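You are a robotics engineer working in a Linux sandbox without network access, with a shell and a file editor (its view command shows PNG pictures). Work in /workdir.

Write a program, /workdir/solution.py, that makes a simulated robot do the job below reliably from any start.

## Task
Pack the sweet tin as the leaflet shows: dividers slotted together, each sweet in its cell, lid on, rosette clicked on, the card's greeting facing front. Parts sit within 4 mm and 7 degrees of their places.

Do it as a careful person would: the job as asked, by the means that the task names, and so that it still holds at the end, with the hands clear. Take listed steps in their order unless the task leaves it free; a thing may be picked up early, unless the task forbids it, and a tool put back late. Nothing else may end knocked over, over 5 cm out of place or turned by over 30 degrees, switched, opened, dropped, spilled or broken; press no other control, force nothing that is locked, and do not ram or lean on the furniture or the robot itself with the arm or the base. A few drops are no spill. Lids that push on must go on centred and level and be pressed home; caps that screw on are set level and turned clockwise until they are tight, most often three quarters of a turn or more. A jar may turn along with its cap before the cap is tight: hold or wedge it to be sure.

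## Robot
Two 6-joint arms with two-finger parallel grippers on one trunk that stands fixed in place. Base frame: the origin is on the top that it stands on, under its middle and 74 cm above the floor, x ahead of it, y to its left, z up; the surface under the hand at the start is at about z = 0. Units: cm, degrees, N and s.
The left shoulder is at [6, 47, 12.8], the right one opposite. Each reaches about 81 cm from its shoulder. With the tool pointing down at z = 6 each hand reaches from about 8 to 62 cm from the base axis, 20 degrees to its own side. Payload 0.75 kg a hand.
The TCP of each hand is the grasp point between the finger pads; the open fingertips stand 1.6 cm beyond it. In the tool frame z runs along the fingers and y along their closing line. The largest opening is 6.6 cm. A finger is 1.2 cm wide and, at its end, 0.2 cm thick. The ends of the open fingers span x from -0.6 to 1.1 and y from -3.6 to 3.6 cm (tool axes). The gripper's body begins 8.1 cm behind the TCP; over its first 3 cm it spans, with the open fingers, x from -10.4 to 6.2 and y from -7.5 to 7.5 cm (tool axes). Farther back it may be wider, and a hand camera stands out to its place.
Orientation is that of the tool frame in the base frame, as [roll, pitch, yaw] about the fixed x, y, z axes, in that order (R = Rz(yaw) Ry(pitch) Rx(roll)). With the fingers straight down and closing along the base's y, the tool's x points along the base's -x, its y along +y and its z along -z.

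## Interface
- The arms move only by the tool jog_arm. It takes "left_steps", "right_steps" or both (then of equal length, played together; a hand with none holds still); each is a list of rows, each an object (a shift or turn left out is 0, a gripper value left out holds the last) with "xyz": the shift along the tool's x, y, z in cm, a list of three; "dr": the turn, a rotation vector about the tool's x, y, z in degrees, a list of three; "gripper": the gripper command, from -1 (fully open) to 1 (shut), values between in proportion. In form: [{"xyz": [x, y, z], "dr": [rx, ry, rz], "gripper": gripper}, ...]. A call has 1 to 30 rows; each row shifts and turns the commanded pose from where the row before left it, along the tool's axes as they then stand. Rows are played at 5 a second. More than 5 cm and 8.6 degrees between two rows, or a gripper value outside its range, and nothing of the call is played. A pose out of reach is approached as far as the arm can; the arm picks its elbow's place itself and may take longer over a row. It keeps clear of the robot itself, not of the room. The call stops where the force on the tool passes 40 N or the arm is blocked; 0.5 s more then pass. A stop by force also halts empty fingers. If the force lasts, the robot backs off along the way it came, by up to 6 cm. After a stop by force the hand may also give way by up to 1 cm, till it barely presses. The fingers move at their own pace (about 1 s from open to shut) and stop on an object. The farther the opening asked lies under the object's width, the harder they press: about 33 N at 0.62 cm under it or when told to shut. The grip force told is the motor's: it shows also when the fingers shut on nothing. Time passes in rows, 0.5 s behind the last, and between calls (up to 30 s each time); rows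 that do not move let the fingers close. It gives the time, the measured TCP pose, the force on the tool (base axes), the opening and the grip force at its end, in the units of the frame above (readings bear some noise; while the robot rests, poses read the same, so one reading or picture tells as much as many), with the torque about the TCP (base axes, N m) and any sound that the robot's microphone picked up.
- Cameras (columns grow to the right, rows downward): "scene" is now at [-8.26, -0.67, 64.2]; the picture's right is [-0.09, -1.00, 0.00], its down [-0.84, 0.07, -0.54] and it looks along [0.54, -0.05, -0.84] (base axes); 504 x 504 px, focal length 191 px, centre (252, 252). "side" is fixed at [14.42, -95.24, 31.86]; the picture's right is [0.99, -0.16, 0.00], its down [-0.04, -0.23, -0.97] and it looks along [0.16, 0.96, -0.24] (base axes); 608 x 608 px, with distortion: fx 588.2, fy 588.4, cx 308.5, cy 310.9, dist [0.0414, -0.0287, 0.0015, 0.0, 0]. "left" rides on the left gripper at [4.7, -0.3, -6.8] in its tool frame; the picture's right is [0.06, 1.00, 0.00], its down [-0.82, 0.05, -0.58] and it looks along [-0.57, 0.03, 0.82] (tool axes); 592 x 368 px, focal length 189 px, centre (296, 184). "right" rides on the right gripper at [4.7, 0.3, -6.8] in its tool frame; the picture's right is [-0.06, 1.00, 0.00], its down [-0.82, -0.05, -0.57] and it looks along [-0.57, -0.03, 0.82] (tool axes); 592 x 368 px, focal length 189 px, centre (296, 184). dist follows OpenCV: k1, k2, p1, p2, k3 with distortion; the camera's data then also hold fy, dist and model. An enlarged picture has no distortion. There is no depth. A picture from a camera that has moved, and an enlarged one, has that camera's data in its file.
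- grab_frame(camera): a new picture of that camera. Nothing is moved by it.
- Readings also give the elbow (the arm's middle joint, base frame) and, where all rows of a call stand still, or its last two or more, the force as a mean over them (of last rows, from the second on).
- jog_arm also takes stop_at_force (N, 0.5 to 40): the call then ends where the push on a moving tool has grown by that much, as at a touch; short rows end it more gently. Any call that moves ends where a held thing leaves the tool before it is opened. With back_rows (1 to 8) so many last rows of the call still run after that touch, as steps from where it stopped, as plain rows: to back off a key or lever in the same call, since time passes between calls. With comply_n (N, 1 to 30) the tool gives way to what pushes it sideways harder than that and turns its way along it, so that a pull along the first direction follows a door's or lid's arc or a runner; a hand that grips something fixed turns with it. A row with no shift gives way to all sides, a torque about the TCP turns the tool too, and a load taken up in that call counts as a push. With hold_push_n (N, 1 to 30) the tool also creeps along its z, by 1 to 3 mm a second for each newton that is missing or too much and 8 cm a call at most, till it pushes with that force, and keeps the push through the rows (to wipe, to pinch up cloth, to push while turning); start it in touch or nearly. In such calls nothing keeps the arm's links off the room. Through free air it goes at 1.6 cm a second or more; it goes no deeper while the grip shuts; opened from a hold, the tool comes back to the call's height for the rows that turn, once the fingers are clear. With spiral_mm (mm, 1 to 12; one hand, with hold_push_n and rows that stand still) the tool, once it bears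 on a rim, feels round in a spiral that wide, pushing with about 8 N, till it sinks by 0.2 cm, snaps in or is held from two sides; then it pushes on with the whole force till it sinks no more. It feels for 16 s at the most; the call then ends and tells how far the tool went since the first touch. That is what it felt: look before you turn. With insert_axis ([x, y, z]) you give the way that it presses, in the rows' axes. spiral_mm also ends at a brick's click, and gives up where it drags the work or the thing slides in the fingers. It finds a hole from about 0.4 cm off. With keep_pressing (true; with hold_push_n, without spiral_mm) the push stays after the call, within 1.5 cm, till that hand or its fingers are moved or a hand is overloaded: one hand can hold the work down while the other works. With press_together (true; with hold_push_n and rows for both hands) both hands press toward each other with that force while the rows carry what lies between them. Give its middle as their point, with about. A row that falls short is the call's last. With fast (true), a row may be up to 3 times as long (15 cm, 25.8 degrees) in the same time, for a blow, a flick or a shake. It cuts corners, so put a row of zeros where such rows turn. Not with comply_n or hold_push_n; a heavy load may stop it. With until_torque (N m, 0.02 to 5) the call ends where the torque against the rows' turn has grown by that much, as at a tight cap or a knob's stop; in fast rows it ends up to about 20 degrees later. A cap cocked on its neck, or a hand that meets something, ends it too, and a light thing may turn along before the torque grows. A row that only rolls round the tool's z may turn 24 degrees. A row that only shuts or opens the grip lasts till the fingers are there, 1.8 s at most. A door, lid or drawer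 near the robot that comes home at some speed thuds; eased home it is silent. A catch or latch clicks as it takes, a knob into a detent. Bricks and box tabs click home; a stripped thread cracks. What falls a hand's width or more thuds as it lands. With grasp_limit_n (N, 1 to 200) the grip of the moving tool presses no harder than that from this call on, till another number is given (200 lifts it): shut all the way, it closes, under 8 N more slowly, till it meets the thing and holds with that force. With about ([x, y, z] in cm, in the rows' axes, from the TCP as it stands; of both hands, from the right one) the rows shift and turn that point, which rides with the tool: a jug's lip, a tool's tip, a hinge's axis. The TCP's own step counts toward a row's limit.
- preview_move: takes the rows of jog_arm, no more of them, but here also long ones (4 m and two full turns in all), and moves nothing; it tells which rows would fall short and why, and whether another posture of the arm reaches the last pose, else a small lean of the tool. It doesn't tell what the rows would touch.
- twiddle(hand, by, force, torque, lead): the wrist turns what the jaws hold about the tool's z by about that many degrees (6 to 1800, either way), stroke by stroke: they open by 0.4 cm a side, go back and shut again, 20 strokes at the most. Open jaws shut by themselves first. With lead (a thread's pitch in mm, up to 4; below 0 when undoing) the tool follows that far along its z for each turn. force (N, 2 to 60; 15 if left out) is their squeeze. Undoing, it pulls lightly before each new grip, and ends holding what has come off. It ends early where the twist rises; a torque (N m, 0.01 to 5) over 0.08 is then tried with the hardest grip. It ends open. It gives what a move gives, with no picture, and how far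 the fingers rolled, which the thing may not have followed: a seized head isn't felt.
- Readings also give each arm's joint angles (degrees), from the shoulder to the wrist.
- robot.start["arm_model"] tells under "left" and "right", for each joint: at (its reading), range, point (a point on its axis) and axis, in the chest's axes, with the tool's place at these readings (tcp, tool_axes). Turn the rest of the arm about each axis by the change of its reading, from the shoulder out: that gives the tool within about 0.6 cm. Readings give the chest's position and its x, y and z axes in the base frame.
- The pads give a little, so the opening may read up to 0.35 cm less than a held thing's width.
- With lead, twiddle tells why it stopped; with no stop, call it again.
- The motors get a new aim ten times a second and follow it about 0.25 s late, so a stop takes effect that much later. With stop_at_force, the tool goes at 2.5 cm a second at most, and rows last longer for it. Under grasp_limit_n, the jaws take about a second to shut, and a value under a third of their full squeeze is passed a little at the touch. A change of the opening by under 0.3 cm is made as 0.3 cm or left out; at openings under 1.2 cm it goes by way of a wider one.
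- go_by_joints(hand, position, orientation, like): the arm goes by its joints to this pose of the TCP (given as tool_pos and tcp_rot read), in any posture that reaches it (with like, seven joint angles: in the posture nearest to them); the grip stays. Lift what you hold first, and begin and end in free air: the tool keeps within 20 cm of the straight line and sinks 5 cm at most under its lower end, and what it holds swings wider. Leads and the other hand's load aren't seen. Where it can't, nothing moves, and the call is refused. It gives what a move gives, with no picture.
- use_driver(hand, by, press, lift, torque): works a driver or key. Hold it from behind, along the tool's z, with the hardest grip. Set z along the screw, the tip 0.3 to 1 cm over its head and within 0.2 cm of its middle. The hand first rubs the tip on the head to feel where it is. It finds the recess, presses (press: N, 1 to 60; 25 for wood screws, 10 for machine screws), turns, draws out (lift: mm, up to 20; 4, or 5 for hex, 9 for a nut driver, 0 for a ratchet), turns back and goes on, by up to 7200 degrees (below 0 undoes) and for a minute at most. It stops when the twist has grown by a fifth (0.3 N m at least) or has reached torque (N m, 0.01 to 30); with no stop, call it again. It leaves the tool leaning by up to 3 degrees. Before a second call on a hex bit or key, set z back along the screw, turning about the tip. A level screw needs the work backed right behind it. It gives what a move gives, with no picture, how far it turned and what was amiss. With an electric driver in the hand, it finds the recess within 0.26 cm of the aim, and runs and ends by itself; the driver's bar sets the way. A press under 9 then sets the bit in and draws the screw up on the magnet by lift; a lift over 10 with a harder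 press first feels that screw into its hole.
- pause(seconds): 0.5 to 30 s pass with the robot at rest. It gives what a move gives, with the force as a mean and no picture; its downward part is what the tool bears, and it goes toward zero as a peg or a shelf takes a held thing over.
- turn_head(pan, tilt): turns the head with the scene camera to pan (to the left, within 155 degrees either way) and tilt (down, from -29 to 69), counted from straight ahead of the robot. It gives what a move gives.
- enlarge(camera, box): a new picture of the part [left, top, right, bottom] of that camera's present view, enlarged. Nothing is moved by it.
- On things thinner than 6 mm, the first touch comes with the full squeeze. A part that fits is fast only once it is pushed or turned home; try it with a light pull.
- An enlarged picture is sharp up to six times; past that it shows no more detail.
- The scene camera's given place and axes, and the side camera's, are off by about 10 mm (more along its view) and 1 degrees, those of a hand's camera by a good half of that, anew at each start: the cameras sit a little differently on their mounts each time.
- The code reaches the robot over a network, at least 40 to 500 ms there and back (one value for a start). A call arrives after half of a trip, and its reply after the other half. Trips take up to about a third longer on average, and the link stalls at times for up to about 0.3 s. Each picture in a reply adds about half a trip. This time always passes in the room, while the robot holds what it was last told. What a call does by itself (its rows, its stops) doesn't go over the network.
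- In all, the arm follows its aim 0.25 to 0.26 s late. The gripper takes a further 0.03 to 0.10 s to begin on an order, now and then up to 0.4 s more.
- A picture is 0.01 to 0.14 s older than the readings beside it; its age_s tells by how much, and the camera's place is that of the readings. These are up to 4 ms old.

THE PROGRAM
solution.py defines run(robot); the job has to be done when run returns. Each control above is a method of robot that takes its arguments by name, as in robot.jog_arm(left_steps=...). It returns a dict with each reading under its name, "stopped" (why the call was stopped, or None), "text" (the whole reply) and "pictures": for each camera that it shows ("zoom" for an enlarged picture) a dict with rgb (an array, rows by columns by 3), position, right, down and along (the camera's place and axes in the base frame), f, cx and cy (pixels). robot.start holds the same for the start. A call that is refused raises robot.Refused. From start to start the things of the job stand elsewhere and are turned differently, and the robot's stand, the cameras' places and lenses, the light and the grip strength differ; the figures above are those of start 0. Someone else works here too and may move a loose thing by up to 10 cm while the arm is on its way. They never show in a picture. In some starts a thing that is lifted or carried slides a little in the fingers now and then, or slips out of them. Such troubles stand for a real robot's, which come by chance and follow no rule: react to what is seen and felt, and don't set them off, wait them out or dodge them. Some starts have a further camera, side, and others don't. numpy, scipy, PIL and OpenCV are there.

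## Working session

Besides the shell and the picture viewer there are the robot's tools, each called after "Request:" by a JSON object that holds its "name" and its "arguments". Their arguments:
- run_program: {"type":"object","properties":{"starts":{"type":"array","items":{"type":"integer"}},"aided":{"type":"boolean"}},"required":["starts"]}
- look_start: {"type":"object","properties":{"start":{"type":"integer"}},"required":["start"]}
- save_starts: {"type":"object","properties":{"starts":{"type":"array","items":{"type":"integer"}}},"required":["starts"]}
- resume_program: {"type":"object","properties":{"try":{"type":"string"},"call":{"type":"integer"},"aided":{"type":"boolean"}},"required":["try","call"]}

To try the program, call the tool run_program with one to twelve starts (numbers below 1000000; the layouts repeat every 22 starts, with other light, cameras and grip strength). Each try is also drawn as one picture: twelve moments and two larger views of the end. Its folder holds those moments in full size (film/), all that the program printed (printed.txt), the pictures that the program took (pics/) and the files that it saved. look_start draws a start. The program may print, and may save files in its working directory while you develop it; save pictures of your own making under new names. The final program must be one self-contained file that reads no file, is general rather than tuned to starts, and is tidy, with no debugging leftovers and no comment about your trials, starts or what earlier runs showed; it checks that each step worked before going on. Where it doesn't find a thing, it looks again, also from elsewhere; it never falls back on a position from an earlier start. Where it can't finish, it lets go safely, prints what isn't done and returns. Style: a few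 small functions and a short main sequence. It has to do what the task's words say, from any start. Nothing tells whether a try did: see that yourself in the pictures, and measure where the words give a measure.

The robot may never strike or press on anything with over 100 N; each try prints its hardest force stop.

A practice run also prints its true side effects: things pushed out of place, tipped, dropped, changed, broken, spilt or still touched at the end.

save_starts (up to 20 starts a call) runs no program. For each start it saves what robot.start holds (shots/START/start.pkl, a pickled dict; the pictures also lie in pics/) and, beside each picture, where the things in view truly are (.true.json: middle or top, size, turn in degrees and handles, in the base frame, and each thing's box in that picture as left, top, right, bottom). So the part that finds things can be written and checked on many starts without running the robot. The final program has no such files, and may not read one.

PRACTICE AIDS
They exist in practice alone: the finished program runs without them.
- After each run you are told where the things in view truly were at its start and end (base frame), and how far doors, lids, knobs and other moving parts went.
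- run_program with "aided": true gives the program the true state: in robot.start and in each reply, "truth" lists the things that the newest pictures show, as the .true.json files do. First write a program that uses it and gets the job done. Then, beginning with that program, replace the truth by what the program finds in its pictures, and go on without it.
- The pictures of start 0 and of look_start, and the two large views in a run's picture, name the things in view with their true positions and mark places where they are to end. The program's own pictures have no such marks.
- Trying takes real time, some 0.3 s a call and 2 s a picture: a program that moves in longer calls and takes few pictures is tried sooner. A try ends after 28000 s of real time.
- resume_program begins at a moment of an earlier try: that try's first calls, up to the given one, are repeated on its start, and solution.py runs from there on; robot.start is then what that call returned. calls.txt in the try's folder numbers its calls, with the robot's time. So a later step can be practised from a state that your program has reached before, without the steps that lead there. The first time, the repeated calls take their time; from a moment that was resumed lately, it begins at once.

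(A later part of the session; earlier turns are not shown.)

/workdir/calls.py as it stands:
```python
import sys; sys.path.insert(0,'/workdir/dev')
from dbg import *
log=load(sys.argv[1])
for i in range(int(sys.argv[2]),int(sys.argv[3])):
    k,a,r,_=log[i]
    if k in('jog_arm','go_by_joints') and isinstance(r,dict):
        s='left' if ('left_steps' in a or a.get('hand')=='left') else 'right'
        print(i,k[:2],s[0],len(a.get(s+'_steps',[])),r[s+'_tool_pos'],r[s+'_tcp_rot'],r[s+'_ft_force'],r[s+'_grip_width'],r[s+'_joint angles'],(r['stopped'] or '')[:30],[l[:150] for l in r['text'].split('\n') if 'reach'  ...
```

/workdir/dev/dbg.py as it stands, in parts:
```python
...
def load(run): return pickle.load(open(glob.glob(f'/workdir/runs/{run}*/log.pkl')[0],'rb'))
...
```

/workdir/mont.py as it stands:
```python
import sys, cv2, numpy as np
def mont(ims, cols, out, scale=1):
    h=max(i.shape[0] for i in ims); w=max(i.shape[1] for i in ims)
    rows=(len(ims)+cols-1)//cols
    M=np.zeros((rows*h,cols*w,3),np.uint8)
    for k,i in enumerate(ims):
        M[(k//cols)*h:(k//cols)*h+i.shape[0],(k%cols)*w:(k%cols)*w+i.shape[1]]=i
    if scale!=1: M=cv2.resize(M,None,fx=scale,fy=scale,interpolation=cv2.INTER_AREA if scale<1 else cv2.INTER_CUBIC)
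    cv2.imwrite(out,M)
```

```bash
cd /workdir && python calls.py 048_start118 915 1000; tail -30 runs/048_start118/printed.txt | cut -c1-200; grep -n 'berth\|ready\|calibrated' runs/048_start118/printed.txt | cut -c1-250
```

```text
917 jo l 11 [33.94, 26.36, 7.87] [179.6, 2.0, 151.1] [-0.4, 0.6, -1.7] 5.02 [36.9, 3.6, 0.0, 115.4, -0.8, 59.1, 8.3]  []
920 jo l 6 [33.81, 26.52, 5.7] [179.7, 1.7, 151.2] [-2.3, 2.7, -2.8] 5.02 [36.7, 5.6, 0.0, 117.6, -0.7, 55.2, 8.3]  []
921 jo l 5 [34.13, 26.04, 5.63] [-180.0, 2.2, 150.8] [4.3, -3.3, -1.3] 5.02 [36.8, 6.3, 0.0, 116.8, -0.4, 54.8, 7.8]  []
922 jo l 5 [33.89, 26.58, 5.8] [179.8, 1.9, 151.2] [-2.5, 2.0, -1.1] 5.02 [36.5, 5.5, 0.0, 117.5, -0.6, 55.2, 8.0]  []
923 jo l 5 [34.02, 26.34, 5.69] [179.6, 1.9, 151.0] [-0.2, -0.9, -1.3] 5.02 [36.8, 6.0, 0.0, 117.1, -0.8, 55.2, 8.2]  []
924 jo l 5 [34.04, 26.37, 5.89] [179.4, 2.1, 151.2] [-1.8, 1.2, -2.1] 5.02 [36.8, 5.7, 0.0, 117.1, -1.1, 55.3, 8.6]  []
927 jo l 8 [34.03, 26.0, 4.68] [179.8, 3.2, 150.1] [0.5, 0.2, 1.8] 5.02 [37.2, 6.7, 0.0, 118.5, -0.7, 51.7, 7.7]  []
928 jo l 5 [34.01, 26.28, 3.99] [179.5, 2.2, 150.8] [1.0, -0.9, -0.7] 5.02 [37.0, 7.8, 0.0, 118.6, -1.0, 51.6, 8.3]  []
931 jo l 2 [33.93, 26.21, 3.98] [179.7, 2.1, 150.9] [0.7, 0.0, -0.3] 3.52 [37.0, 7.8, 0.0, 118.6, -0.7, 51.6, 8.4]  []
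932 jo l 8 [33.78, 26.14, 6.09] [-179.9, 1.9, 151.4] [-0.7, 0.6, -1.3] 3.52 [37.0, 5.4, 0.0, 117.0, -0.3, 55.8, 8.5]  []
933 jo l 7 [33.93, 26.04, 10.37] [179.9, 1.9, 151.8] [1.2, -1.5, 0.6] 3.52 [37.1, 1.8, 0.0, 112.3, -0.4, 64.0, 9.0]  []
934 jo l 28 [14.64, -4.56, 9.73] [180.0, 3.0, 152.3] [-0.5, -2.7, -0.5] 3.52 [81.4, 34.7, 0.0, 63.7, -2.4, 79.9, 54.1]  []
937 jo l 8 [14.52, -4.41, 8.29] [-179.3, 2.7, 151.8] [0.7, -0.6, -0.7] 3.52 [81.2, 34.6, 0.0, 66.7, -1.7, 76.6, 53.3]  []
938 jo l 5 [14.42, -4.44, 8.65] [-178.8, 2.5, 151.5] [-0.3, 3.4, -1.4] 3.52 [81.2, 34.2, 0.0, 66.6, -1.3, 76.7, 52.9]  []
939 jo l 5 [14.57, -4.49, 8.37] [-179.1, 2.3, 152.4] [-0.3, 6.4, -2.9] 3.52 [81.0, 34.9, 0.0, 66.1, -1.3, 77.0, 53.6]  []
940 jo l 5 [14.5, -4.49, 8.39] [-179.0, 2.3, 151.7] [-0.2, 1.9, -2.0] 3.52 [81.1, 34.7, 0.0, 66.3, -1.2, 76.8, 52.9]  []
941 jo l 5 [14.51, -4.56, 8.43] [-178.7, 2.5, 151.8] [1.0, -4.6, -0.8] 3.52 [81.1, 34.6, 0.0, 66.4, -1.2, 76.5, 53.1]  []
942 jo l 5 [14.38, -4.56, 8.46] [-178.6, 2.2, 151.8] [1.2, -5.3, 0.3] 3.52 [81.1, 34.6, 0.0, 66.4, -0.9, 76.6, 53.1]  []
945 jo l 12 [13.23, -4.66, 5.0] [-176.6, -0.3, 152.0] [0.3, -1.4, 4.9] 2.64 [81.2, 36.2, 0.0, 70.3, 2.5, 71.0, 52.3] stopped in row 12 (left hand): []
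946 jo l 2 [13.31, -4.65, 4.99] [-176.7, -0.2, 151.9] [0.6, -3.6, 1.1] 3.41 [81.1, 36.2, 0.0, 70.3, 2.3, 71.0, 52.3]  []
947 jo l 7 [13.1, -4.24, 10.56] [-178.1, -1.2, 152.0] [1.3, -0.3, -3.7] 3.41 [81.3, 33.9, 0.0, 63.5, 2.2, 81.8, 53.0]  []
948 go l 0 [13.03, -4.18, 9.46] [-178.4, -1.5, 152.6] [0.5, -1.6, 3.2] 3.41 [81.3, 34.4, 0.0, 64.7, 2.2, 80.4, 53.5]  []
949 jo l 20 [26.79, 39.16, 20.42] [178.5, 0.9, 161.6] [-1.3, 1.2, -1.7] 3.41 [22.0, -26.4, 0.0, 120.1, -1.5, 85.5, 3.7]  []
960 jo l 19 [13.89, -4.09, 6.45] [179.4, 0.8, 152.6] [-0.9, 6.6, -2.0] 3.41 [81.6, 36.3, 0.0, 67.3, -1.0, 76.5, 54.4]  []
961 jo l 2 [14.02, -4.11, 6.48] [179.2, 1.1, 152.5] [-0.8, 5.1, -1.2] 4.22 [81.6, 36.3, 0.0, 67.2, -1.3, 76.5, 54.4]  []
962 jo l 6 [13.94, -3.86, 10.88] [178.1, 0.4, 152.7] [1.0, 0.1, -4.1] 4.22 [81.6, 35.0, 0.0, 61.0, -1.3, 85.3, 54.4]  []
963 go l 0 [13.94, -3.75, 9.8] [177.9, 0.3, 153.1] [1.1, -1.7, 2.6] 4.22 [81.7, 35.3, 0.0, 62.6, -1.4, 83.6, 54.9]  []
964 jo l 19 [26.66, 39.12, 20.48] [178.9, 0.8, 162.0] [-1.5, 0.7, -0.8] 4.22 [21.9, -26.5, 0.0, 120.1, -1.1, 85.8, 4.0]  []
975 jo l 19 [14.06, -4.26, 6.5] [179.0, 1.6, 152.4] [0.6, -7.7, 0.8] 4.22 [81.8, 36.6, 0.0, 66.8, -1.9, 76.6, 54.6]  []
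976 jo l 2 [13.93, -4.19, 6.4] [179.2, 1.1, 152.4] [0.8, -9.7, 0.6] 5.02 [81.7, 36.5, 0.0, 66.9, -1.4, 76.6, 54.4]  []
977 jo l 6 [13.93, -3.84, 11.09] [178.3, 0.5, 152.5] [-1.0, 0.4, -3.8] 5.02 [81.7, 34.8, 0.0, 60.9, -1.4, 85.4, 54.3]  []
978 go l 0 [13.91, -3.76, 9.95] [178.1, 0.3, 153.0] [-0.3, -1.8, 2.3] 5.02 [81.7, 35.1, 0.0, 62.6, -1.3, 83.7, 54.8]  []
979 jo l 21 [26.75, 38.99, 20.29] [179.0, 0.7, 161.9] [-0.7, 1.3, 0.1] 5.02 [22.0, -26.2, 0.0, 120.2, -1.0, 85.5, 4.0]  []
990 go l 0 [26.77, 39.03, 19.29] [178.8, 0.3, 162.3] [-0.2, 0.5, 4.4] 5.02 [22.2, -25.7, 0.0, 121.8, -1.3, 83.8, 4.5]  []
991 jo l 20 [13.85, -4.08, 6.4] [179.0, 1.4, 152.3] [0.3, -8.3, 1.1] 5.02 [81.9, 36.2, 0.0, 67.5, -1.7, 76.3, 54.5]  []
992 jo l 2 [13.79, -4.11, 6.4] [179.2, 1.2, 152.3] [0.4, -4.1, 0.3] 5.83 [81.9, 36.2, 0.0, 67.5, -1.4, 76.2, 54.5]  []
993 jo l 6 [13.85, -3.88, 10.87] [178.1, 0.4, 152.3] [-0.8, -0.8, -4.3] 5.83 [81.8, 35.0, 0.0, 60.9, -1.4, 85.4, 54.2]  []
994 go l 0 [13.86, -3.82, 9.75] [177.8, 0.3, 152.9] [1.1, -2.2, 2.5] 5.83 [81.8, 35.5, 0.0, 62.3, -1.4, 83.8, 54.8]  []
995 jo l 19 [26.63, 39.16, 20.4] [178.9, 0.9, 162.0] [-0.5, 1.4, -0.1] 5.83 [21.8, -26.6, 0.0, 120.3, -1.1, 85.6, 3.9]  []
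  #345 pista peda q0.96 w0.92 n163 d [-0.04  0.4   0.   -0.    0.    0.  ]
took pista peda 3.52 [ 0.01 -0.62 -0.01  0.45 -0.04 -0.04]
  #346 tin q0.85 w0.73 n432 d [-0.05  0.09  0.05 -0.17 -0.15 -0.23]
  #347 pista peda q0.81 w0.59 n200 d [-0.01  0.02 -0.    0.    0.    0.  ]
stage 0 miss [ 0.3   0.2   1.22  1.54 -0.8   0.53] held [-0.4   0.02 -3.71  0.45  0.04 -0.04]
  #348 tin q0.79 w0.68 n397 d [ 0.01 -0.11  0.03 -0.4  -0.04 -0.12]
  #349 pista peda q0.96 w0.92 n191 d [-0.01  0.    0.01  0.    0.    0.  ]
stage 0 miss [ 0.13  0.02 -0.03  0.09 -0.33  0.15] held [-0.41  0.02 -3.7   0.45  0.04 -0.04]
TROUBLE the left arm fell short: stopped in row 12 (left hand): the held thing left the tool; the commanded pose is now the measured one
  #350 tin q0.96 w0.88 n696 d [-0.02  0.64 -0.06  0.16  0.78 -2.39]
tin [ 20.24  -0.25   0.     0.     0.   -89.39] berth [ 20.   -0.2   0.    0.    0.  -90. ]
TROUBLE something is in the way of the left hand
  #351 tin q0.96 w0.89 n691 d [-0.02  0.64  0.    0.01 -0.02 -2.4 ]
tin [ 20.24  -0.25   0.     0.     0.   -89.4 ] berth [ 20.   -0.2   0.    0.    0.  -90. ]
TROUBLE something is in the way of the left hand
TROUBLE something is in the way of the left hand
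  #352 tin q0.96 w0.89 n690 d [-0.02  0.64 -0.    0.    0.01 -2.39]
tin [ 20.24  -0.25   0.     0.     0.   -89.39] berth [ 20.   -0.2   0.    0.    0.  -90. ]
TROUBLE something is in the way of the left hand
  #353 tin q0.96 w0.89 n695 d [-0.02  0.64  0.   -0.01 -0.03 -2.41]
tin [ 20.24  -0.25   0.     0.     0.   -89.41] berth [ 20.   -0.2   0.    0.    0.  -90. ]
TROUBLE something is in the way of the left hand
  #354 tin q0.96 w0.90 n693 d [-0.02  0.64 -0.    0.01  0.02 -2.4 ]
tin [ 20.24  -0.25   0.     0.     0.   -89.4 ] berth [ 20.   -0.2   0.    0.    0.  -90. ]
TROUBLE something is in the way of the left hand
  #355 tin q0.96 w0.89 n693 d [-0.02  0.64 -0.    0.01 -0.02 -2.4 ]
tin [ 20.24  -0.25   0.     0.     0.   -89.4 ] berth [ 20.   -0.2   0.    0.    0.  -90. ]
TROUBLE something is in the way of the left hand
Not done, as something is in the way of the left hand: pista peda, coconut laddoo, coconut laddoo, coconut laddoo, lid, rosette, card
--------------------------------------------------------------------------------------------------------------------------------------------------------------------------------------------------------
2:tin [42.97  2.2   0.    0.    0.   89.99] berth [20.  0.  0.  0.  0. 90.]
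6:calibrated left 3 0.57 [ 0.   -0.19  0.01  0.97  2.05 -1.9 ] [ 0.94  0.87 -0.01  0.    0.    0.38] 3 [-0.02  0.35  0.1   0.27  0.06 -0.52] [0.01 0.01 0.03]
18:calibrated left 6 0.56 [ 0.   -0.23 -0.07  1.29  2.26 -3.2 ] [1.25 0.27 0.06 0.   0.   1.56] 6 [-0.02  0.34  0.1   0.28  0.04 -0.58] [0.01 0.01 0.02]
25:calibrated right 6 0.98 [ 0.    0.74 -0.46 -2.39 -0.31 -0.62] [-0.56  0.16  0.08  0.    0.    1.78] 6 [-0.64 -0.37  0.73  0.33  0.19 -0.16] [0.01 0.02 0.02]
27:ready [ 20.26  -0.31   0.     0.     0.   -89.49]
210:tin [ 20.23  -0.27   0.     0.     0.   -89.72] berth [ 20.    0.6   0.    0.    0.  -90. ]
425:tin [ 20.24  -0.25   0.     0.     0.   -89.39] berth [ 20.   -0.2   0.    0.    0.  -90. ]
428:tin [ 20.24  -0.25   0.     0.     0.   -89.4 ] berth [ 20.   -0.2   0.    0.    0.  -90. ]
432:tin [ 20.24  -0.25   0.     0.     0.   -89.39] berth [ 20.   -0.2   0.    0.    0.  -90. ]
435:tin [ 20.24  -0.25   0.     0.     0.   -89.41] berth [ 20.   -0.2   0.    0.    0.  -90. ]
438:tin [ 20.24  -0.25   0.     0.     0.   -89.4 ] berth [ 20.   -0.2   0.    0.    0.  -90. ]
441:tin [ 20.24  -0.25   0.     0.     0.   -89.4 ] berth [ 20.   -0.2   0.    0.    0.  -90. ]
```

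```bash
cd /workdir && cat dev/dbg.py && cat shim.py && cat dev/exp.py && python - <<'E'
import sys; sys.path.insert(0,'/workdir/dev')
from dbg import *
log=load('048_start118')
for i in (942,945,960,975):
    k,a,r,_=log[i]
    print(i,{kk:v for kk,v in a.items() if 'steps' not in kk})
    print(r['text'][:900])
    for row in a['left_steps'][-12:]: print({k:np.round(v,2).tolist() for k,v in row.items()})
E
```

```text
from sol import *
import pickle, json, glob, sys
sys.path.insert(0,'/workdir')
from mont import mont
np.set_printoptions(precision=2,suppress=True,linewidth=180)
def bgr(view,scale=1): return cv2.resize(np.clip(view.rgb[...,::-1],0,255).astype(np.uint8),None,fx=scale,fy=scale,interpolation=cv2.INTER_CUBIC)
def dot(im,p,c,scale,r=1): cv2.circle(im,tuple(np.round((p+.5)*scale-.5).astype(int).tolist()),r,c,-1)
def draw(view,fit=None,scale=1,im=None):
    if im is None: im=bgr(view,scale)
    for t in getattr(fit,'traces',[]):
        if t.view is view:
            for p,e in zip(view.pixels(apply(fit.pose,t.points)),t.misses(fit.pose)): dot(im,p,(0,255,0) if abs(e)<.6 else (255,255,0) if e>0 else (255,0,255),scale,0 if scale<2 else 1)
    return im
def draw_model(view,thing,T,scale=1,im=None,c=(255,0,0)):
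    if im is None: im=bgr(view,scale)
    P=np.vstack([outline(view,m.parts((inv(T)@view.place)[:3,3]),T)[0] for m in (thing,*thing.fittings)])
    for p in view.pixels(apply(T,P)): dot(im,p,c,scale,0 if scale<2 else 1)
    return im
def truth(n):
    T={}
    for f in glob.glob(f'/workdir/shots/{n%22}/pics/*.true.json'):
        for t in json.load(open(f))['things']: T[(t['name'],tuple(t['centre']))]=t
    return list(T.values())
def load(run): return pickle.load(open(glob.glob(f'/workdir/runs/{run}*/log.pkl')[0],'rb'))
def scene_views(n):
    log=load(f'007_start{n}'); P=[list(r['pictures'].values())[0] for k,_,r,_ in log if k in('grab_frame','enlarge')]
    S=Camera(None); V=[S.view(p) for p in P]
    c=search(V[:1],TIN,(30,0),(22,25),cell=.3); S.balance(V[0],c[0]); V=[S.view(p) for p in P]
    f=Fit(V[1:],TIN,c[0],FREE,1.5); S.levelling=on_table(f.pose)@inv(f.pose)
    return [S.view(p) for p in P],on_table(f.pose),f
def sdf(view,parts,T,px):
    out=[]
    for p in parts:
        c=in_front(apply(inv(view.place)@T,p))
        if len(c)<3: continue
        a=view.project(c); a=a[cv2.convexHull(a.astype(np.float32),returnPoints=False)[:,0]]
        d=np.roll(a,-1,0)-a; n=d[:,::-1]*[1,-1]/(norm(d,axis=1)[:,None]+1e-9)
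        out.append((px@n.T-(a*n).sum(1)).max(1))
    return np.min(out,0)
def shape_fit(groups,make,p0,spread,rounds=4,slack=.6,ps=.3):
    """groups: list of [views, pose]"""
    p0=np.array(p0,float); p=p0.copy(); n=len(p); T0=[g[1] for g in groups]; X=np.zeros((len(groups),6))
    for it in range(rounds):
        th=make(*p); data=[]; fits=[]
        for g,(V,T) in enumerate(groups):
            T=T0[g]@pose(*X[g]); f=Fit(V,th,T,np.zeros(6),slack); fits.append(f)
            for v in V:
                P,N=outline(v,th.parts((inv(T)@v.place)[:3,3]),T); u=th.shows(P,(inv(T)@v.place)[:3,3]); P,N=P[u],N[u]
                if len(P)==0: continue
                px=v.pixels(apply(T,P)); off,_=find_edges(v,px,N,th,max(3,int(slack/2**it*v.f/norm((inv(T)@v.place)[:3,3])))); ok=np.isfinite(off)
                data.append((g,v,(px+N*off[:,None])[ok]))
        def fun(z):
            th=make(*(p0+z[:n])); return np.concatenate([sdf(v,th.parts((inv(T0[g])@v.place)[:3,3]),T0[g]@pose(*z[n+6*g:n+6*g+6]),px) for g,v,px in data])
        z,A=least_squares(fun,np.r_[p-p0,X.ravel()],np.r_[np.ones(n)*ps,np.tile(np.maximum(spread,1e-3),len(groups))],max(1.5,8/2**it),4)
        p=p0+z[:n]; X=z[n:].reshape(-1,6); r=fun(z)
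    print('shape',np.round(p,3).tolist(),len(r),(abs(r)<1.5).mean().round(2),r[abs(r)<1.5].std().round(2))
    return make(*p),[T@pose(*x) for T,x in zip(T0,X)]
def mosaics():
    for d in sorted(glob.glob('/workdir/runs/014_*')+glob.glob('/workdir/runs/007_*'),key=lambda d:int(d.split('start')[1])):
        log=pickle.load(open(d+'/log.pkl','rb'))
        yield int(d.split('start')[1]),[list(r['pictures'].values())[0] for k,_,r,_ in log if k in('grab_frame','enlarge')],d
import sol, os
TR={'n':0,'on':True}
def keep(v):
    if not hasattr(v,'file') or not os.path.exists(f'fits/{v.file}'):
        TR['v']=TR.get('v',0)+1; v.file=f"v{TR['v']}.png"; cv2.imwrite('fits/'+v.file,v.rgb.round().clip(0,255).astype(np.uint8),[cv2.IMWRITE_PNG_COMPRESSION,1])
    return v.file,v.f,v.centre,v.place,v.robot_row
def note(f,views,thing,guess,spread,slack=1.,covers=(),pivot=(0,0,0),enough=0,also=()):
    if not TR['on'] or isinstance(thing,Fingers): return
    TR['n']+=1; os.makedirs('fits',exist_ok=True)
    if len(views)<=3: print(f"  #{TR['n']} {thing.name} q{f.quality:.2f} w{min(f.shares):.2f} n{f.seen} d",twist(inv(guess)@f.pose))
    elif f.quality>.5: print(f"  #{TR['n']} scene {thing.name} q{f.quality:.2f} n{f.seen}",twist(f.pose)[[0,1,2,5]])
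    pickle.dump(([keep(v) for v in views],thing.name if not thing.fittings else (thing.name,thing.fittings[0].bodies),guess,spread,slack,list(covers),pivot),open(f"fits/{TR['n']}.pkl",'wb'))
def trace():
    init,best=sol.Fit.__init__,sol.best_fit
    def new(self,*a,**k):
        init(self,*a,**k); note(self,*a,**k)
    def newbest(*a,**k):
        on=TR['on']; TR['on']=False
        try: f=best(*a,**k)
        finally: TR['on']=on
        note(f,*a,**k); return f
    sol.Fit.__init__=new; sol.best_fit=newbest
def checkpoints(robot):
    persist=sol.persist
    def new(bench,*a):
        persist(bench,*a); views=bench.views; tiles=bench.tiles; bench.views=[]; bench.tiles=[]; loose=bench.loose; bench.loose={}
        W=[(c,c.wide) for c in (bench.scene,*[x.camera for x in bench.arms])]
        for c,_ in W: c.wide=None
        save_state(robot,bench,'s%d'%len(bench.packed)); bench.views=views; bench.tiles=tiles; bench.loose=loose
        for c,w in W: c.wide=w
        sys.stdout.flush()
    sol.persist=new
def go_on(robot,run,k):
    call=int([l for l in open(glob.glob(f'/workdir/runs/{run}*/printed.txt')[0]) if l.startswith(f'STATE s{k} ')][0].split()[3])
    b=load_state(robot,run,f's{k}',call)
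    for a in b.arms: a.take(robot.jog_arm(left_steps=[{}]))
    return b
def things(): return {t.name:t for t in (TIN,GlazedTin(),CLOSED_TIN,LID,CARD,LONG,SHORT,ROSETTE,*SWEETS.values())}
def refit(run,k):
    V,name,guess,spread,slack,covers,P=pickle.load(open(glob.glob(f'/workdir/runs/{run}*/fits/{k}.pkl')[0],'rb'))
    d=glob.glob(f'/workdir/runs/{run}*/fits/')[0]
    W=V; V=[View({'rgb':cv2.imread(d+a) if isinstance(a,str) else a,'f':f,'cx':c[0]+.5,'cy':c[1]+.5},p) for a,f,c,p,*_ in V]
    for v,w in zip(V,W): v.robot_row=w[4] if len(w)>4 else 0
    if isinstance(name,str): th=things()[name]
    elif isinstance(name,tuple): th=(Tin if name[0]=='tin' else GlazedTin)(Grid([])); th.fittings[0].bodies=name[1]
    else: th=Tin(Grid([])); th.fittings[0].bodies=name
    return V,th,guess,spread,slack,covers,P
def show(run,ks,cols=3,scale=1,out='/workdir/v/a.png'):
    ims=[]
    for k in ks:
        a=refit(run,k); f=best_fit(*a)
        for v in a[0]:
            im=draw_model(v,a[1],f.pose,scale); im=draw(v,f,scale,im); cv2.putText(im,f'{k} q{f.quality:.2f}',(5,15),0,.5,(0,255,255)); ims.append(im)
    mont(ims,cols,out)
def save_state(robot,bench,tag,**extra):
    objs=[bench,bench.scene,*bench.arms,*[a.camera for a in bench.arms]]
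    for o in objs: o.robot=None
    pickle.dump((bench,extra,TR['n']),open(f'state_{tag}.pkl','wb'))
    for o in objs: o.robot=robot
    print('STATE',tag,'call',len(robot.log)-1+TR.get('base',0),'time',max(a.reply['time'] for a in bench.arms))
def load_state(robot,run,tag,call=0):
    TR['base']=call
    bench,extra,n=pickle.load(open(glob.glob(f'/workdir/runs/{run}*/state_{tag}.pkl')[0],'rb'))
    for o in [bench,bench.scene,*bench.arms,*[a.camera for a in bench.arms]]: o.robot=robot
    T=things(); bench.packed=[(T[t.name],p) for t,p in bench.packed]; bench.loose={T[t.name]:v for t,v in bench.loose.items()}
    for a in bench.arms: a.load=getattr(a,"load",None); a.command=None; a.heard=""; a.last_held=getattr(a,"last_held",(0,np.zeros(3)))
    bench.tiles=getattr(bench,'tiles',[]); bench.ready=getattr(bench,'ready',True); bench.tried=[]; bench.errand=getattr(bench,'errand',None)
    if bench.errand: bench.errand.thing=T[bench.errand.thing.name]
    return bench
def basin(run,k,amp,n=10,spread=None,slack=None):
    V,th,g,sp,sl,cv,pv=refit(run,k); rng=np.random.default_rng(0)
    sp=sp if spread is None else spread; sl=slack or sl
    f0=Fit(V,th,g,sp,sl,cv,pv); print(k,th.name,'q%.2f'%f0.quality,f0.seen,twist(inv(g)@f0.pose),f0.doubt)
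    F=[Fit(V,th,f0.pose@pose(*rng.uniform(-1,1,6)*amp),sp,sl,cv,pv) for _ in range(n)]
    print('   ',' '.join(f'{f.quality*100:.0f}:{apart(th,f.pose,f0.pose):.2f}' for f in F))
import functools
@functools.lru_cache(None)
def pic_files(run):
    F=sorted([f for f in glob.glob(f'/workdir/runs/{run}*/pics/*.png') if '/000_' not in f],key=lambda f:int(f.split('/')[-1].split('_')[0]))
    K=[i for i,l in enumerate(load(run)) if l[0] in('grab_frame','enlarge')]
    return dict(zip(K,F))
def pic(run,call):
    f=pic_files(run)[call]
    p=json.load(open(f[:-4]+'.json')); p['rgb']=cv2.imread(f)[...,::-1]; return p
def draw_lie(v,th,T,scale=1):
    im=bgr(v,scale); P,N,K,_=th.skin(); W=apply(T,P); vis=((v.place[:3,3]-W)*(N@T[:3,:3].T)).sum(1)>0
    for p,k in zip(v.pixels(W[vis]),K[vis]): dot(im,p,[(255,0,0),(0,255,255),(255,0,255)][k],scale,1)
    return im
def tip(T): return np.degrees(np.arccos(T[2,2])).round(0), np.degrees(np.arctan2(T[1,2],T[0,2])).round(0)
def show_lies(items,out='/workdir/v/a.png',mask=True,redo=False,scale=.5):
    ims=[]
    for run,k in items:
        V,th,L,near,_,others,s=refit(run,k)
        W=refit(run,k)[0]
        if redo: L,s=lie(W,th,near,_,[(things()[n],T) for n,T in others]); print(run,k,th.name,L[:3,3],tip(L),s.round(1))
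        for v in V:
            im=draw_lie(v,th,L); m=np.zeros(v.rgb.shape,np.uint8); m[...,1]=255*(th.colour(v.rgb)>0); m[...,2]=255*(blend(v.rgb,*th.garnish)>0); m[...,0]=255*robot_black(v.rgb)
            c=v.pixels(L[:3,3]); r=3.6*v.f/norm(L[:3,3]-v.place[:3,3]); M=np.array([[100/r,0,100-c[0]*100/r],[0,100/r,100-c[1]*100/r]])
            im=cv2.warpAffine(bgr(v),M,(200,200),flags=cv2.INTER_AREA); P,N,K,_=th.skin(); X=apply(L,P); vis=((v.place[:3,3]-X)*(N@L[:3,:3].T)).sum(1)>0
            for p,kk in zip(v.pixels(X[vis])@M[:,:2].T+M[:,2],K[vis]): dot(im,p,[(255,0,0),(0,255,255),(255,0,255)][kk],1,0)
            ims+=[im]+[cv2.warpAffine(m,M,(200,200))]*mask
        ims+=[ims[-1]*0]*((3-len(V))*(1+mask))
    mont(ims,6,out)
import sys; sys.path.insert(0,'/workdir/dev')
from base import Rec
import exp
def run(robot):
    robot=Rec(robot)
    try: exp.main(robot)
    finally: robot.save()
from dbg import *
import re
def inject(robot,p):
    rng=np.random.default_rng(int(abs(robot.start['left_tool_pos'][0]*1000+robot.start['right_tool_pos'][1]*100))+len(robot.start['text']))
    carry=sol.carry; done=set()
    def new(bench,errand):
        arm=errand.arm; k=len(bench.packed)
        if not isinstance(errand.thing,Sweet) or k in done or rng.random()>p:
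            done.add(k); return carry(bench,errand)
        done.add(k); arm.rise(2.,.7)
        for _ in range(50):
            xy=apply(bench.tin,[rng.uniform(-11,11),rng.uniform(-8,8),0]) if rng.random()<.65 else errand.source[:3,3]+rng.uniform(.1,.7)*((bench.tin@errand.goal)[:3,3]-errand.source[:3,3])
            T=pose(xy[0],xy[1],6.3,rz=heading(arm.tool@pose(rz=90))-90)@pose(ry=rng.uniform(-25,20),rx=rng.uniform(-10,10))@pose(rz=90-heading(arm.tool@pose(rz=90)))@pose(*-(arm.tool@arm.load)[:3,3])@arm.tool
            if arm.joints_for(T) is not None: break
        arm.travel(T,10); print('INJECT drop',errand.thing.name,xy.round(1))
        arm.load=None; arm.grip(5.)
        raise Trouble('injected drop')
    sol.carry=new
def keep_lies():
    lie=sol.lie; n=[0]
    def new(views,sweet,near,floor,things):
        os.makedirs('fits',exist_ok=True); K=[keep(v) for v in views]; r=lie(views,sweet,near,floor,things)
        if len(views)>1 or r[1]>1:
            TR['n']+=1; pickle.dump((K,sweet.name,r[0],near,floor,[(t.name,T) for t,T in things],r[1]),open(f"fits/{TR['n']}.pkl",'wb')); print(f"  #{TR['n']} lie {len(views)} {r[1]:.1f}")
        return r
    sol.lie=new
def main(robot):
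    trace(); checkpoints(robot); keep_lies()
    sol.run(robot)
    print('-'*2400)
942 {}
time: 1272.3
left_tool_pos: [14.38, -4.56, 8.46]
left_tcp_rot: [-178.6, 2.2, 151.8]
left_ft_force: [1.2, -5.3, 0.3]
left_moment: [0.19, 0.1, -0.02]
left_grip_width: 3.52
left_finger_force: 3.3
left_joint angles: [81.1, 34.6, 0.0, 66.4, -0.9, 76.6, 53.1]
left_elbow: [9.39, 25.29, 34.08]
right_tool_pos: [24.58, -40.37, 22.11]
right_tcp_rot: [177.8, 0.9, -162.1]
right_ft_force: [0.2, 0.5, 0.7]
right_moment: [0.02, 0.01, 0.03]
right_grip_width: 4.0
right_finger_force: 0.1
right_joint angles: [17.5, -31.5, 0.0, 120.4, 2.2, 90.3, -0.4]
right_elbow: [-4.09, -50.19, 41.5]
left joints allow a turn about the tool's z of: [220.0, -120.0]
chest position: [0.0, -0.01, 12.8]
chest axes: [[1.0, 0.0, 0.0], [0.0, 1.0, 0.0], [0.0, 0.0, 1.0]]
head pan, tilt: [0.1, 58.1]
{'xyz': [1.44, -0.82, -1.08], 'dr': [3.23, 3.56, 0.17]}
{'xyz': [0.0, -0.0, 0.0], 'dr': [-0.0, -0.0, 0.0]}
{'xyz': [0.0, -0.0, 0.0], 'dr': [-0.0, -0.0, 0.0]}
{'xyz': [0.0, -0.0, 0.0], 'dr': [-0.0, -0.0, 0.0]}
{'xyz': [-1.46, 0.88, 0.92], 'dr': [-3.19, -3.47, -0.16]}
945 {}
time: 1276.3
left_tool_pos: [13.23, -4.66, 5.0]
left_tcp_rot: [-176.6, -0.3, 152.0]
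left_ft_force: [0.3, -1.4, 4.9]
left_moment: [0.07, -0.06, 0.04]
left_grip_width: 2.64
left_finger_force: 1.8
left_joint angles: [81.2, 36.2, 0.0, 70.3, 2.5, 71.0, 52.3]
left_elbow: [9.49, 24.7, 33.5]
right_tool_pos: [24.58, -40.37, 22.11]
right_tcp_rot: [177.8, 0.9, -162.1]
right_ft_force: [0.1, 0.4, -0.1]
right_moment: [0.05, 0.0, 0.02]
right_grip_width: 4.0
right_finger_force: 0.0
right_joint angles: [17.5, -31.5, 0.0, 120.4, 2.2, 90.3, -0.4]
right_elbow: [-4.09, -50.19, 41.5]
left joints allow a turn about the tool's z of: [220.0, -120.0]
chest position: [0.0, -0.01, 12.8]
chest axes: [[1.0, 0.0, 0.0], [0.0, 1.0, 0.0], [0.0, 0.0, 1.0]]
head pan, tilt: [0.1, 58.1]
stopped in row 12 (left hand): the held thing left the tool; the commanded pose is now the measured one
{'xyz': [1.46, -0.82, 1.68], 'dr': [1.72, 4.43, 0.02]}
{'xyz': [0.01, 0.04, 0.37], 'dr': [0.0, 0.03, -0.02]}
{'xyz': [0.01, 0.05, 0.46], 'dr': [0.0, 0.03, -0.02]}
{'xyz': [0.01, 0.06, 0.53], 'dr': [0.0, 0.04, -0.03]}
{'xyz': [0.01, 0.06, 0.53], 'dr': [0.0, 0.04, -0.03]}
{'xyz': [0.01, 0.05, 0.46], 'dr': [0.0, 0.03, -0.03]}
{'xyz': [0.01, 0.04, 0.37], 'dr': [0.0, 0.03, -0.02]}
{'xyz': [0.0, 0.03, 0.3], 'dr': [0.0, 0.02, -0.02]}
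{'xyz': [0.0, 0.0, 0.0], 'dr': [0.0, -0.0, -0.0]}
{'xyz': [-0.0, 0.0, 0.0], 'dr': [0.0, -0.0, -0.0]}
{'xyz': [0.0, 0.0, 0.0], 'dr': [0.0, -0.0, -0.0]}
{'xyz': [-1.36, 0.66, -1.45], 'dr': [-1.72, -4.37, 0.36]}
960 {}
time: 1292.1
left_tool_pos: [13.89, -4.09, 6.45]
left_tcp_rot: [179.4, 0.8, 152.6]
left_ft_force: [-0.9, 6.6, -2.0]
left_moment: [-0.05, 0.03, 0.01]
left_grip_width: 3.41
left_finger_force: 0.0
left_joint angles: [81.6, 36.3, 0.0, 67.3, -1.0, 76.5, 54.4]
left_elbow: [9.29, 24.7, 33.5]
right_tool_pos: [24.58, -40.37, 22.12]
right_tcp_rot: [177.8, 0.9, -162.1]
right_ft_force: [-0.1, -0.2, -0.5]
right_moment: [0.03, -0.02, 0.02]
right_grip_width: 4.0
right_finger_force: 0.0
right_joint angles: [17.5, -31.5, 0.0, 120.4, 2.2, 90.3, -0.4]
right_elbow: [-4.09, -50.19, 41.5]
left joints allow a turn about the tool's z of: [230.0, -120.0]
chest position: [0.0, -0.01, 12.8]
chest axes: [[1.0, 0.0, 0.0], [0.0, 1.0, 0.0], [0.0, 0.0, 1.0]]
head pan, tilt: [0.1, 58.1]
{'xyz': [-0.32, -4.1, 1.26], 'dr': [-0.0, 0.18, 0.78]}
{'xyz': [0.13, -4.22, 1.25], 'dr': [0.0, 0.19, 0.79]}
{'xyz': [0.78, -3.9, 1.19], 'dr': [-0.6, 0.88, 0.77]}
{'xyz': [0.84, -3.83, 1.07], 'dr': [-0.05, 0.14, 0.72]}
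{'xyz': [1.04, -3.44, 0.96], 'dr': [-0.05, 0.13, 0.65]}
{'xyz': [1.16, -3.04, 0.86], 'dr': [-0.05, 0.12, 0.59]}
{'xyz': [1.22, -2.72, 0.77], 'dr': [-0.04, 0.11, 0.54]}
{'xyz': [1.31, -2.53, 0.73], 'dr': [-0.04, 0.11, 0.52]}
{'xyz': [0.0, -0.0, 0.0], 'dr': [0.0, -0.0, -0.0]}
{'xyz': [0.0, 0.0, 0.0], 'dr': [0.0, -0.0, -0.0]}
{'xyz': [0.0, 0.0, 0.0], 'dr': [0.0, -0.0, -0.0]}
{'xyz': [-1.59, 0.94, -1.08], 'dr': [-1.58, -4.66, 2.25]}
975 {}
time: 1308.0
left_tool_pos: [14.06, -4.26, 6.5]
left_tcp_rot: [179.0, 1.6, 152.4]
left_ft_force: [0.6, -7.7, 0.8]
left_moment: [0.13, -0.04, 0.03]
left_grip_width: 4.22
left_finger_force: 0.0
left_joint angles: [81.8, 36.6, 0.0, 66.8, -1.9, 76.6, 54.6]
left_elbow: [9.2, 24.59, 33.38]
right_tool_pos: [24.58, -40.37, 22.12]
right_tcp_rot: [177.8, 0.9, -162.1]
right_ft_force: [0.8, 1.6, -0.7]
right_moment: [0.04, 0.01, 0.04]
right_grip_width: 4.0
right_finger_force: 0.1
right_joint angles: [17.5, -31.5, 0.0, 120.4, 2.2, 90.3, -0.4]
right_elbow: [-4.09, -50.19, 41.5]
left joints allow a turn about the tool's z of: [230.0, -120.0]
chest position: [0.0, -0.01, 12.8]
chest axes: [[1.0, 0.0, 0.0], [0.0, 1.0, 0.0], [0.0, 0.0, 1.0]]
head pan, tilt: [0.1, 58.1]
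{'xyz': [-0.7, -4.36, 0.72], 'dr': [0.41, -0.53, 0.88]}
{'xyz': [-0.25, -4.5, 0.69], 'dr': [0.43, -0.49, 0.82]}
{'xyz': [0.42, -4.2, 0.63], 'dr': [-0.17, 0.25, 0.73]}
{'xyz': [0.52, -4.11, 0.53], 'dr': [0.37, -0.42, 0.63]}
{'xyz': [0.78, -3.71, 0.46], 'dr': [0.35, -0.35, 0.52]}
{'xyz': [0.94, -3.29, 0.39], 'dr': [0.32, -0.29, 0.43]}
{'xyz': [1.04, -2.95, 0.34], 'dr': [0.3, -0.25, 0.36]}
{'xyz': [1.15, -2.75, 0.31], 'dr': [0.29, -0.22, 0.31]}
{'xyz': [0.0, 0.0, 0.0], 'dr': [-0.0, -0.0, 0.0]}
{'xyz': [0.0, 0.0, 0.0], 'dr': [-0.0, -0.0, 0.0]}
{'xyz': [0.0, 0.0, 0.0], 'dr': [-0.0, -0.0, 0.0]}
{'xyz': [0.99, -0.81, -1.03], 'dr': [3.8, 3.07, -0.07]}
```

```bash
cd /workdir && cat > trimstat.py <<'E'
import sys; sys.path.insert(0,'/workdir/dev')
from dbg import *
def trims(d,k):
    b,_,_=pickle.load(open(f'{d}/state_s{k}.pkl','rb')); return [a.lag_trim for a in b.arms]
if len(sys.argv)>2:
    d=glob.glob('runs/'+sys.argv[1])[0]
    for k in range(21):
        try: t=trims(d,k)
        except Exception as e: continue
        print(k,'L',t[0][1],t[0][2],t[0][0],'R',t[1][1],t[1][2])
else:
  for d in sorted(glob.glob('runs/'+sys.argv[1]+'*')):
    m=np.zeros((2,3,6))
    for k in range(21):
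        try: t=trims(d,k)
        except Exception as e: continue
        m=np.maximum(m,abs(np.array(t)))
    print(d[5:],m[0,1:].max(0),m[1,1:].max(0))
E
python trimstat.py 048_start118 1; python trimstat.py 04
```

```text
0 L [ 0.32  0.25 -0.03  0.07 -0.04 -0.17] [-0.02 -0.58 -0.02  0.11  0.09 -0.24] [ 0.    0.    0.   -0.02 -0.06  0.  ] R [0. 0. 0. 0. 0. 0.] [0. 0. 0. 0. 0. 0.]
1 L [ 0.09  0.27 -0.11  0.06 -0.39 -0.27] [-0.09 -0.3   0.26  0.15  0.15 -0.01] [-0.07  0.02  0.   -0.29 -0.06 -0.03] R [0. 0. 0. 0. 0. 0.] [0. 0. 0. 0. 0. 0.]
2 L [-0.    0.29 -0.06 -0.08 -0.4  -0.13] [-0.13 -0.09  0.14  0.13  0.29  0.02] [-0.13  0.02  0.   -0.29 -0.06 -0.09] R [0. 0. 0. 0. 0. 0.] [0. 0. 0. 0. 0. 0.]
3 L [-0.    0.29 -0.06 -0.08 -0.4  -0.13] [-0.13 -0.09  0.14  0.13  0.29  0.02] [-0.13  0.02  0.   -0.29 -0.06 -0.09] R [-0.03  0.11 -0.3  -0.01 -0.02 -0.04] [-0.13 -0.04  0.06  0.23  0.21 -0.  ]
4 L [-0.    0.29 -0.06 -0.08 -0.4  -0.13] [-0.13 -0.09  0.14  0.13  0.29  0.02] [-0.13  0.02  0.   -0.29 -0.06 -0.09] R [-0.1   0.27 -0.02 -0.02 -0.03 -0.11] [-0.1  -0.05  0.06  0.09  0.01 -0.  ]
5 L [-0.    0.29 -0.06 -0.08 -0.4  -0.13] [-0.13 -0.09  0.14  0.13  0.29  0.02] [-0.13  0.02  0.   -0.29 -0.06 -0.09] R [-0.19 -0.01  0.32 -0.07 -0.15 -0.24] [-0.12 -0.07  0.3   0.16 -0.19  0.09]
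6 L [-0.03  0.07  0.11 -0.16 -0.47 -0.22] [-0.11 -0.2   0.14  0.    0.17 -0.04] [-0.1   0.02  0.   -0.29 -0.06 -0.  ] R [-0.19 -0.01  0.32 -0.07 -0.15 -0.24] [-0.12 -0.07  0.3   0.16 -0.19  0.09]
7 L [ 0.    0.27 -0.02 -0.37 -0.35  0.09] [-0.13 -0.08  0.09  0.03 -0.14 -0.06] [-0.12  0.02  0.16 -0.29 -0.06 -0.  ] R [-0.19 -0.01  0.32 -0.07 -0.15 -0.24] [-0.12 -0.07  0.3   0.16 -0.19  0.09]
8 L [ 0.05  2.04  1.55  0.23 -1.24 -0.23] [-0.07  1.42  1.56  0.44 -1.94 -0.05] [-0.23 -0.01  0.27 -0.22 -0.23  0.08] R [-0.19 -0.01  0.32 -0.07 -0.15 -0.24] [-0.12 -0.07  0.3   0.16 -0.19  0.09]
9 L [ 0.13  2.13  1.17  1.58 -1.42  0.78] [ 0.08  1.8   1.44 -1.56 -1.57 -0.24] [-0.16  0.03  0.27 -0.22 -0.19  0.08] R [-0.19 -0.01  0.32 -0.07 -0.15 -0.24] [-0.12 -0.07  0.3   0.16 -0.19  0.09]
10 L [ 0.08  1.79  1.84  3.29 -1.7   1.91] [ 0.23  1.21  1.69 -3.38 -1.75 -1.13] [-0.13  0.03  0.33 -0.22 -0.19  0.28] R [-0.19 -0.01  0.32 -0.07 -0.15 -0.24] [-0.12 -0.07  0.3   0.16 -0.19  0.09]
11 L [ 0.14  2.04  1.3   2.42 -1.67  0.69] [ 0.24  1.61  1.53 -1.35 -1.39 -0.59] [-0.22  0.03  0.29  0.14 -0.02  0.28] R [-0.19 -0.01  0.32 -0.07 -0.15 -0.24] [-0.12 -0.07  0.3   0.16 -0.19  0.09]
12 L [ 0.3   1.83  1.41  2.78 -1.7   1.86] [ 0.11  1.52  1.73 -3.12 -1.51 -0.82] [-0.33  0.03  0.33  0.14 -0.1   0.28] R [-0.19 -0.01  0.32 -0.07 -0.15 -0.24] [-0.12 -0.07  0.3   0.16 -0.19  0.09]
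13 L [ 0.45  1.84  2.4   3.53 -1.61  1.57] [ 0.04  1.12  1.87 -3.52 -2.12 -0.4 ] [-0.34  0.02  0.16  0.33 -0.27  0.09] R [-0.14 -0.02 -0.03 -0.05 -0.24 -0.15] [-0.13 -0.11  0.32  0.21  0.04 -0.04]
040_start71 [0.24 0.93 1.04 0.46 0.46 0.5 ] [0.23 0.67 0.34 0.26 0.29 0.3 ]
040_start79 [0.24 0.58 0.69 0.46 0.64 0.45] [0.12 0.71 0.47 0.34 0.32 0.28]
040_start84 [0.26 0.36 0.74 0.39 0.61 0.34] [0.15 0.51 0.69 0.33 0.4  0.3 ]
040_start91 [0.24 0.53 0.42 0.29 0.24 0.32] [0.06 0.49 0.47 0.33 0.26 0.28]
041_start83 [0.56 0.76 0.92 0.35 0.6  0.33] [0.34 0.47 0.4  0.29 0.48 0.34]
041_start88 [0.25 0.68 0.48 0.49 0.38 0.34] [0.34 0.61 0.56 0.27 0.59 0.31]
041_start89 [0.28 0.4  0.51 0.32 0.58 0.46] [0.29 0.32 0.33 0.27 0.44 0.37]
041_start97 [0.19 0.42 0.66 0.88 0.65 0.81] [0.17 0.65 0.62 0.28 0.34 0.25]
042_start89 [0. 0. 0. 0. 0. 0.] [0. 0. 0. 0. 0. 0.]
043_start100 [0. 0. 0. 0. 0. 0.] [0. 0. 0. 0. 0. 0.]
043_start101 [0. 0. 0. 0. 0. 0.] [0. 0. 0. 0. 0. 0.]
043_start102 [0. 0. 0. 0. 0. 0.] [0. 0. 0. 0. 0. 0.]
043_start103 [0. 0. 0. 0. 0. 0.] [0. 0. 0. 0. 0. 0.]
044_start100 [0.29 0.62 0.15 0.19 0.21 0.24] [0.11 0.19 0.5  0.3  0.24 0.2 ]
044_start104 [0.54 0.6  0.47 0.3  0.48 0.41] [0.25 0.54 0.89 0.47 0.76 0.39]
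044_start105 [0.25 0.39 0.58 0.35 0.32 0.37] [0.12 0.5  0.87 0.29 0.46 0.46]
044_start106 [0.23 0.46 0.43 0.27 0.56 0.23] [0.18 0.5  0.58 0.33 0.44 0.37]
045_start105 [0. 0. 0. 0. 0. 0.] [0. 0. 0. 0. 0. 0.]
045_start83 [0. 0. 0. 0. 0. 0.] [0. 0. 0. 0. 0. 0.]
045_start84 [0. 0. 0. 0. 0. 0.] [0. 0. 0. 0. 0. 0.]
045_start97 [0. 0. 0. 0. 0. 0.] [0. 0. 0. 0. 0. 0.]
046_start105 [0. 0. 0. 0. 0. 0.] [0. 0. 0. 0. 0. 0.]
046_start106 [0. 0. 0. 0. 0. 0.] [0. 0. 0. 0. 0. 0.]
046_start74 [0. 0. 0. 0. 0. 0.] [0. 0. 0. 0. 0. 0.]
046_start75 [0. 0. 0. 0. 0. 0.] [0. 0. 0. 0. 0. 0.]
046_start84 [0. 0. 0. 0. 0. 0.] [0. 0. 0. 0. 0. 0.]
046_start88 [0. 0. 0. 0. 0. 0.] [0. 0. 0. 0. 0. 0.]
046_start91 [0. 0. 0. 0. 0. 0.] [0. 0. 0. 0. 0. 0.]
046_start97 [0. 0. 0. 0. 0. 0.] [0. 0. 0. 0. 0. 0.]
047_start107 [0.27 0.36 0.49 0.35 0.42 0.46] [0.42 0.7  0.48 0.34 0.47 0.28]
047_start108 [0.32 0.38 0.76 0.3  0.69 0.34] [0.33 0.34 0.5  0.3  0.39 0.23]
047_start109 [0.36 0.66 0.78 0.43 0.43 0.51] [0.38 0.55 0.48 0.29 0.47 0.52]
047_start110 [0.25 0.48 0.33 0.21 0.32 0.48] [0.11 0.58 0.36 0.26 0.32 0.22]
047_start111 [0.08 0.43 0.37 0.29 0.3  0.39] [0.73 0.9  0.3  0.62 0.38 0.32]
047_start112 [0.23 0.96 1.05 0.28 0.78 0.44] [0.43 0.53 0.81 0.24 0.49 0.35]
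047_start113 [0.21 0.09 0.08 0.18 0.09 0.15] [0. 0. 0. 0. 0. 0.]
047_start114 [0.5  0.58 0.98 0.51 0.46 0.8 ] [0.17 0.63 0.49 0.24 0.34 0.28]
048_start113 [0.16 0.4  0.48 0.34 0.19 0.45] [0.07 0.33 0.31 0.3  0.22 0.25]
048_start115 [0.33 0.53 1.06 0.34 0.67 0.56] [0.11 0.37 0.32 0.19 0.36 0.19]
048_start116 [0.27 0.39 0.56 0.22 0.33 0.24] [0.17 0.56 0.61 0.34 0.42 0.32]
048_start117 [0.13 0.36 0.4  0.32 0.32 0.44] [0.3  0.51 0.73 0.24 0.3  0.23]
048_start118 [0.45 2.13 2.4  3.53 2.12 1.91] [0.19 0.27 0.32 0.23 0.24 0.24]
048_start119 [0.15 0.28 0.53 0.44 0.34 0.26] [0.65 0.62 0.42 0.35 0.59 0.32]
048_start120 [0.34 0.88 1.14 0.26 0.86 0.34] [0.1  0.65 0.33 0.27 0.23 0.21]
048_start121 [0.53 0.61 0.6  0.26 0.42 0.36] [0.19 0.45 0.44 0.22 0.38 0.27]
```

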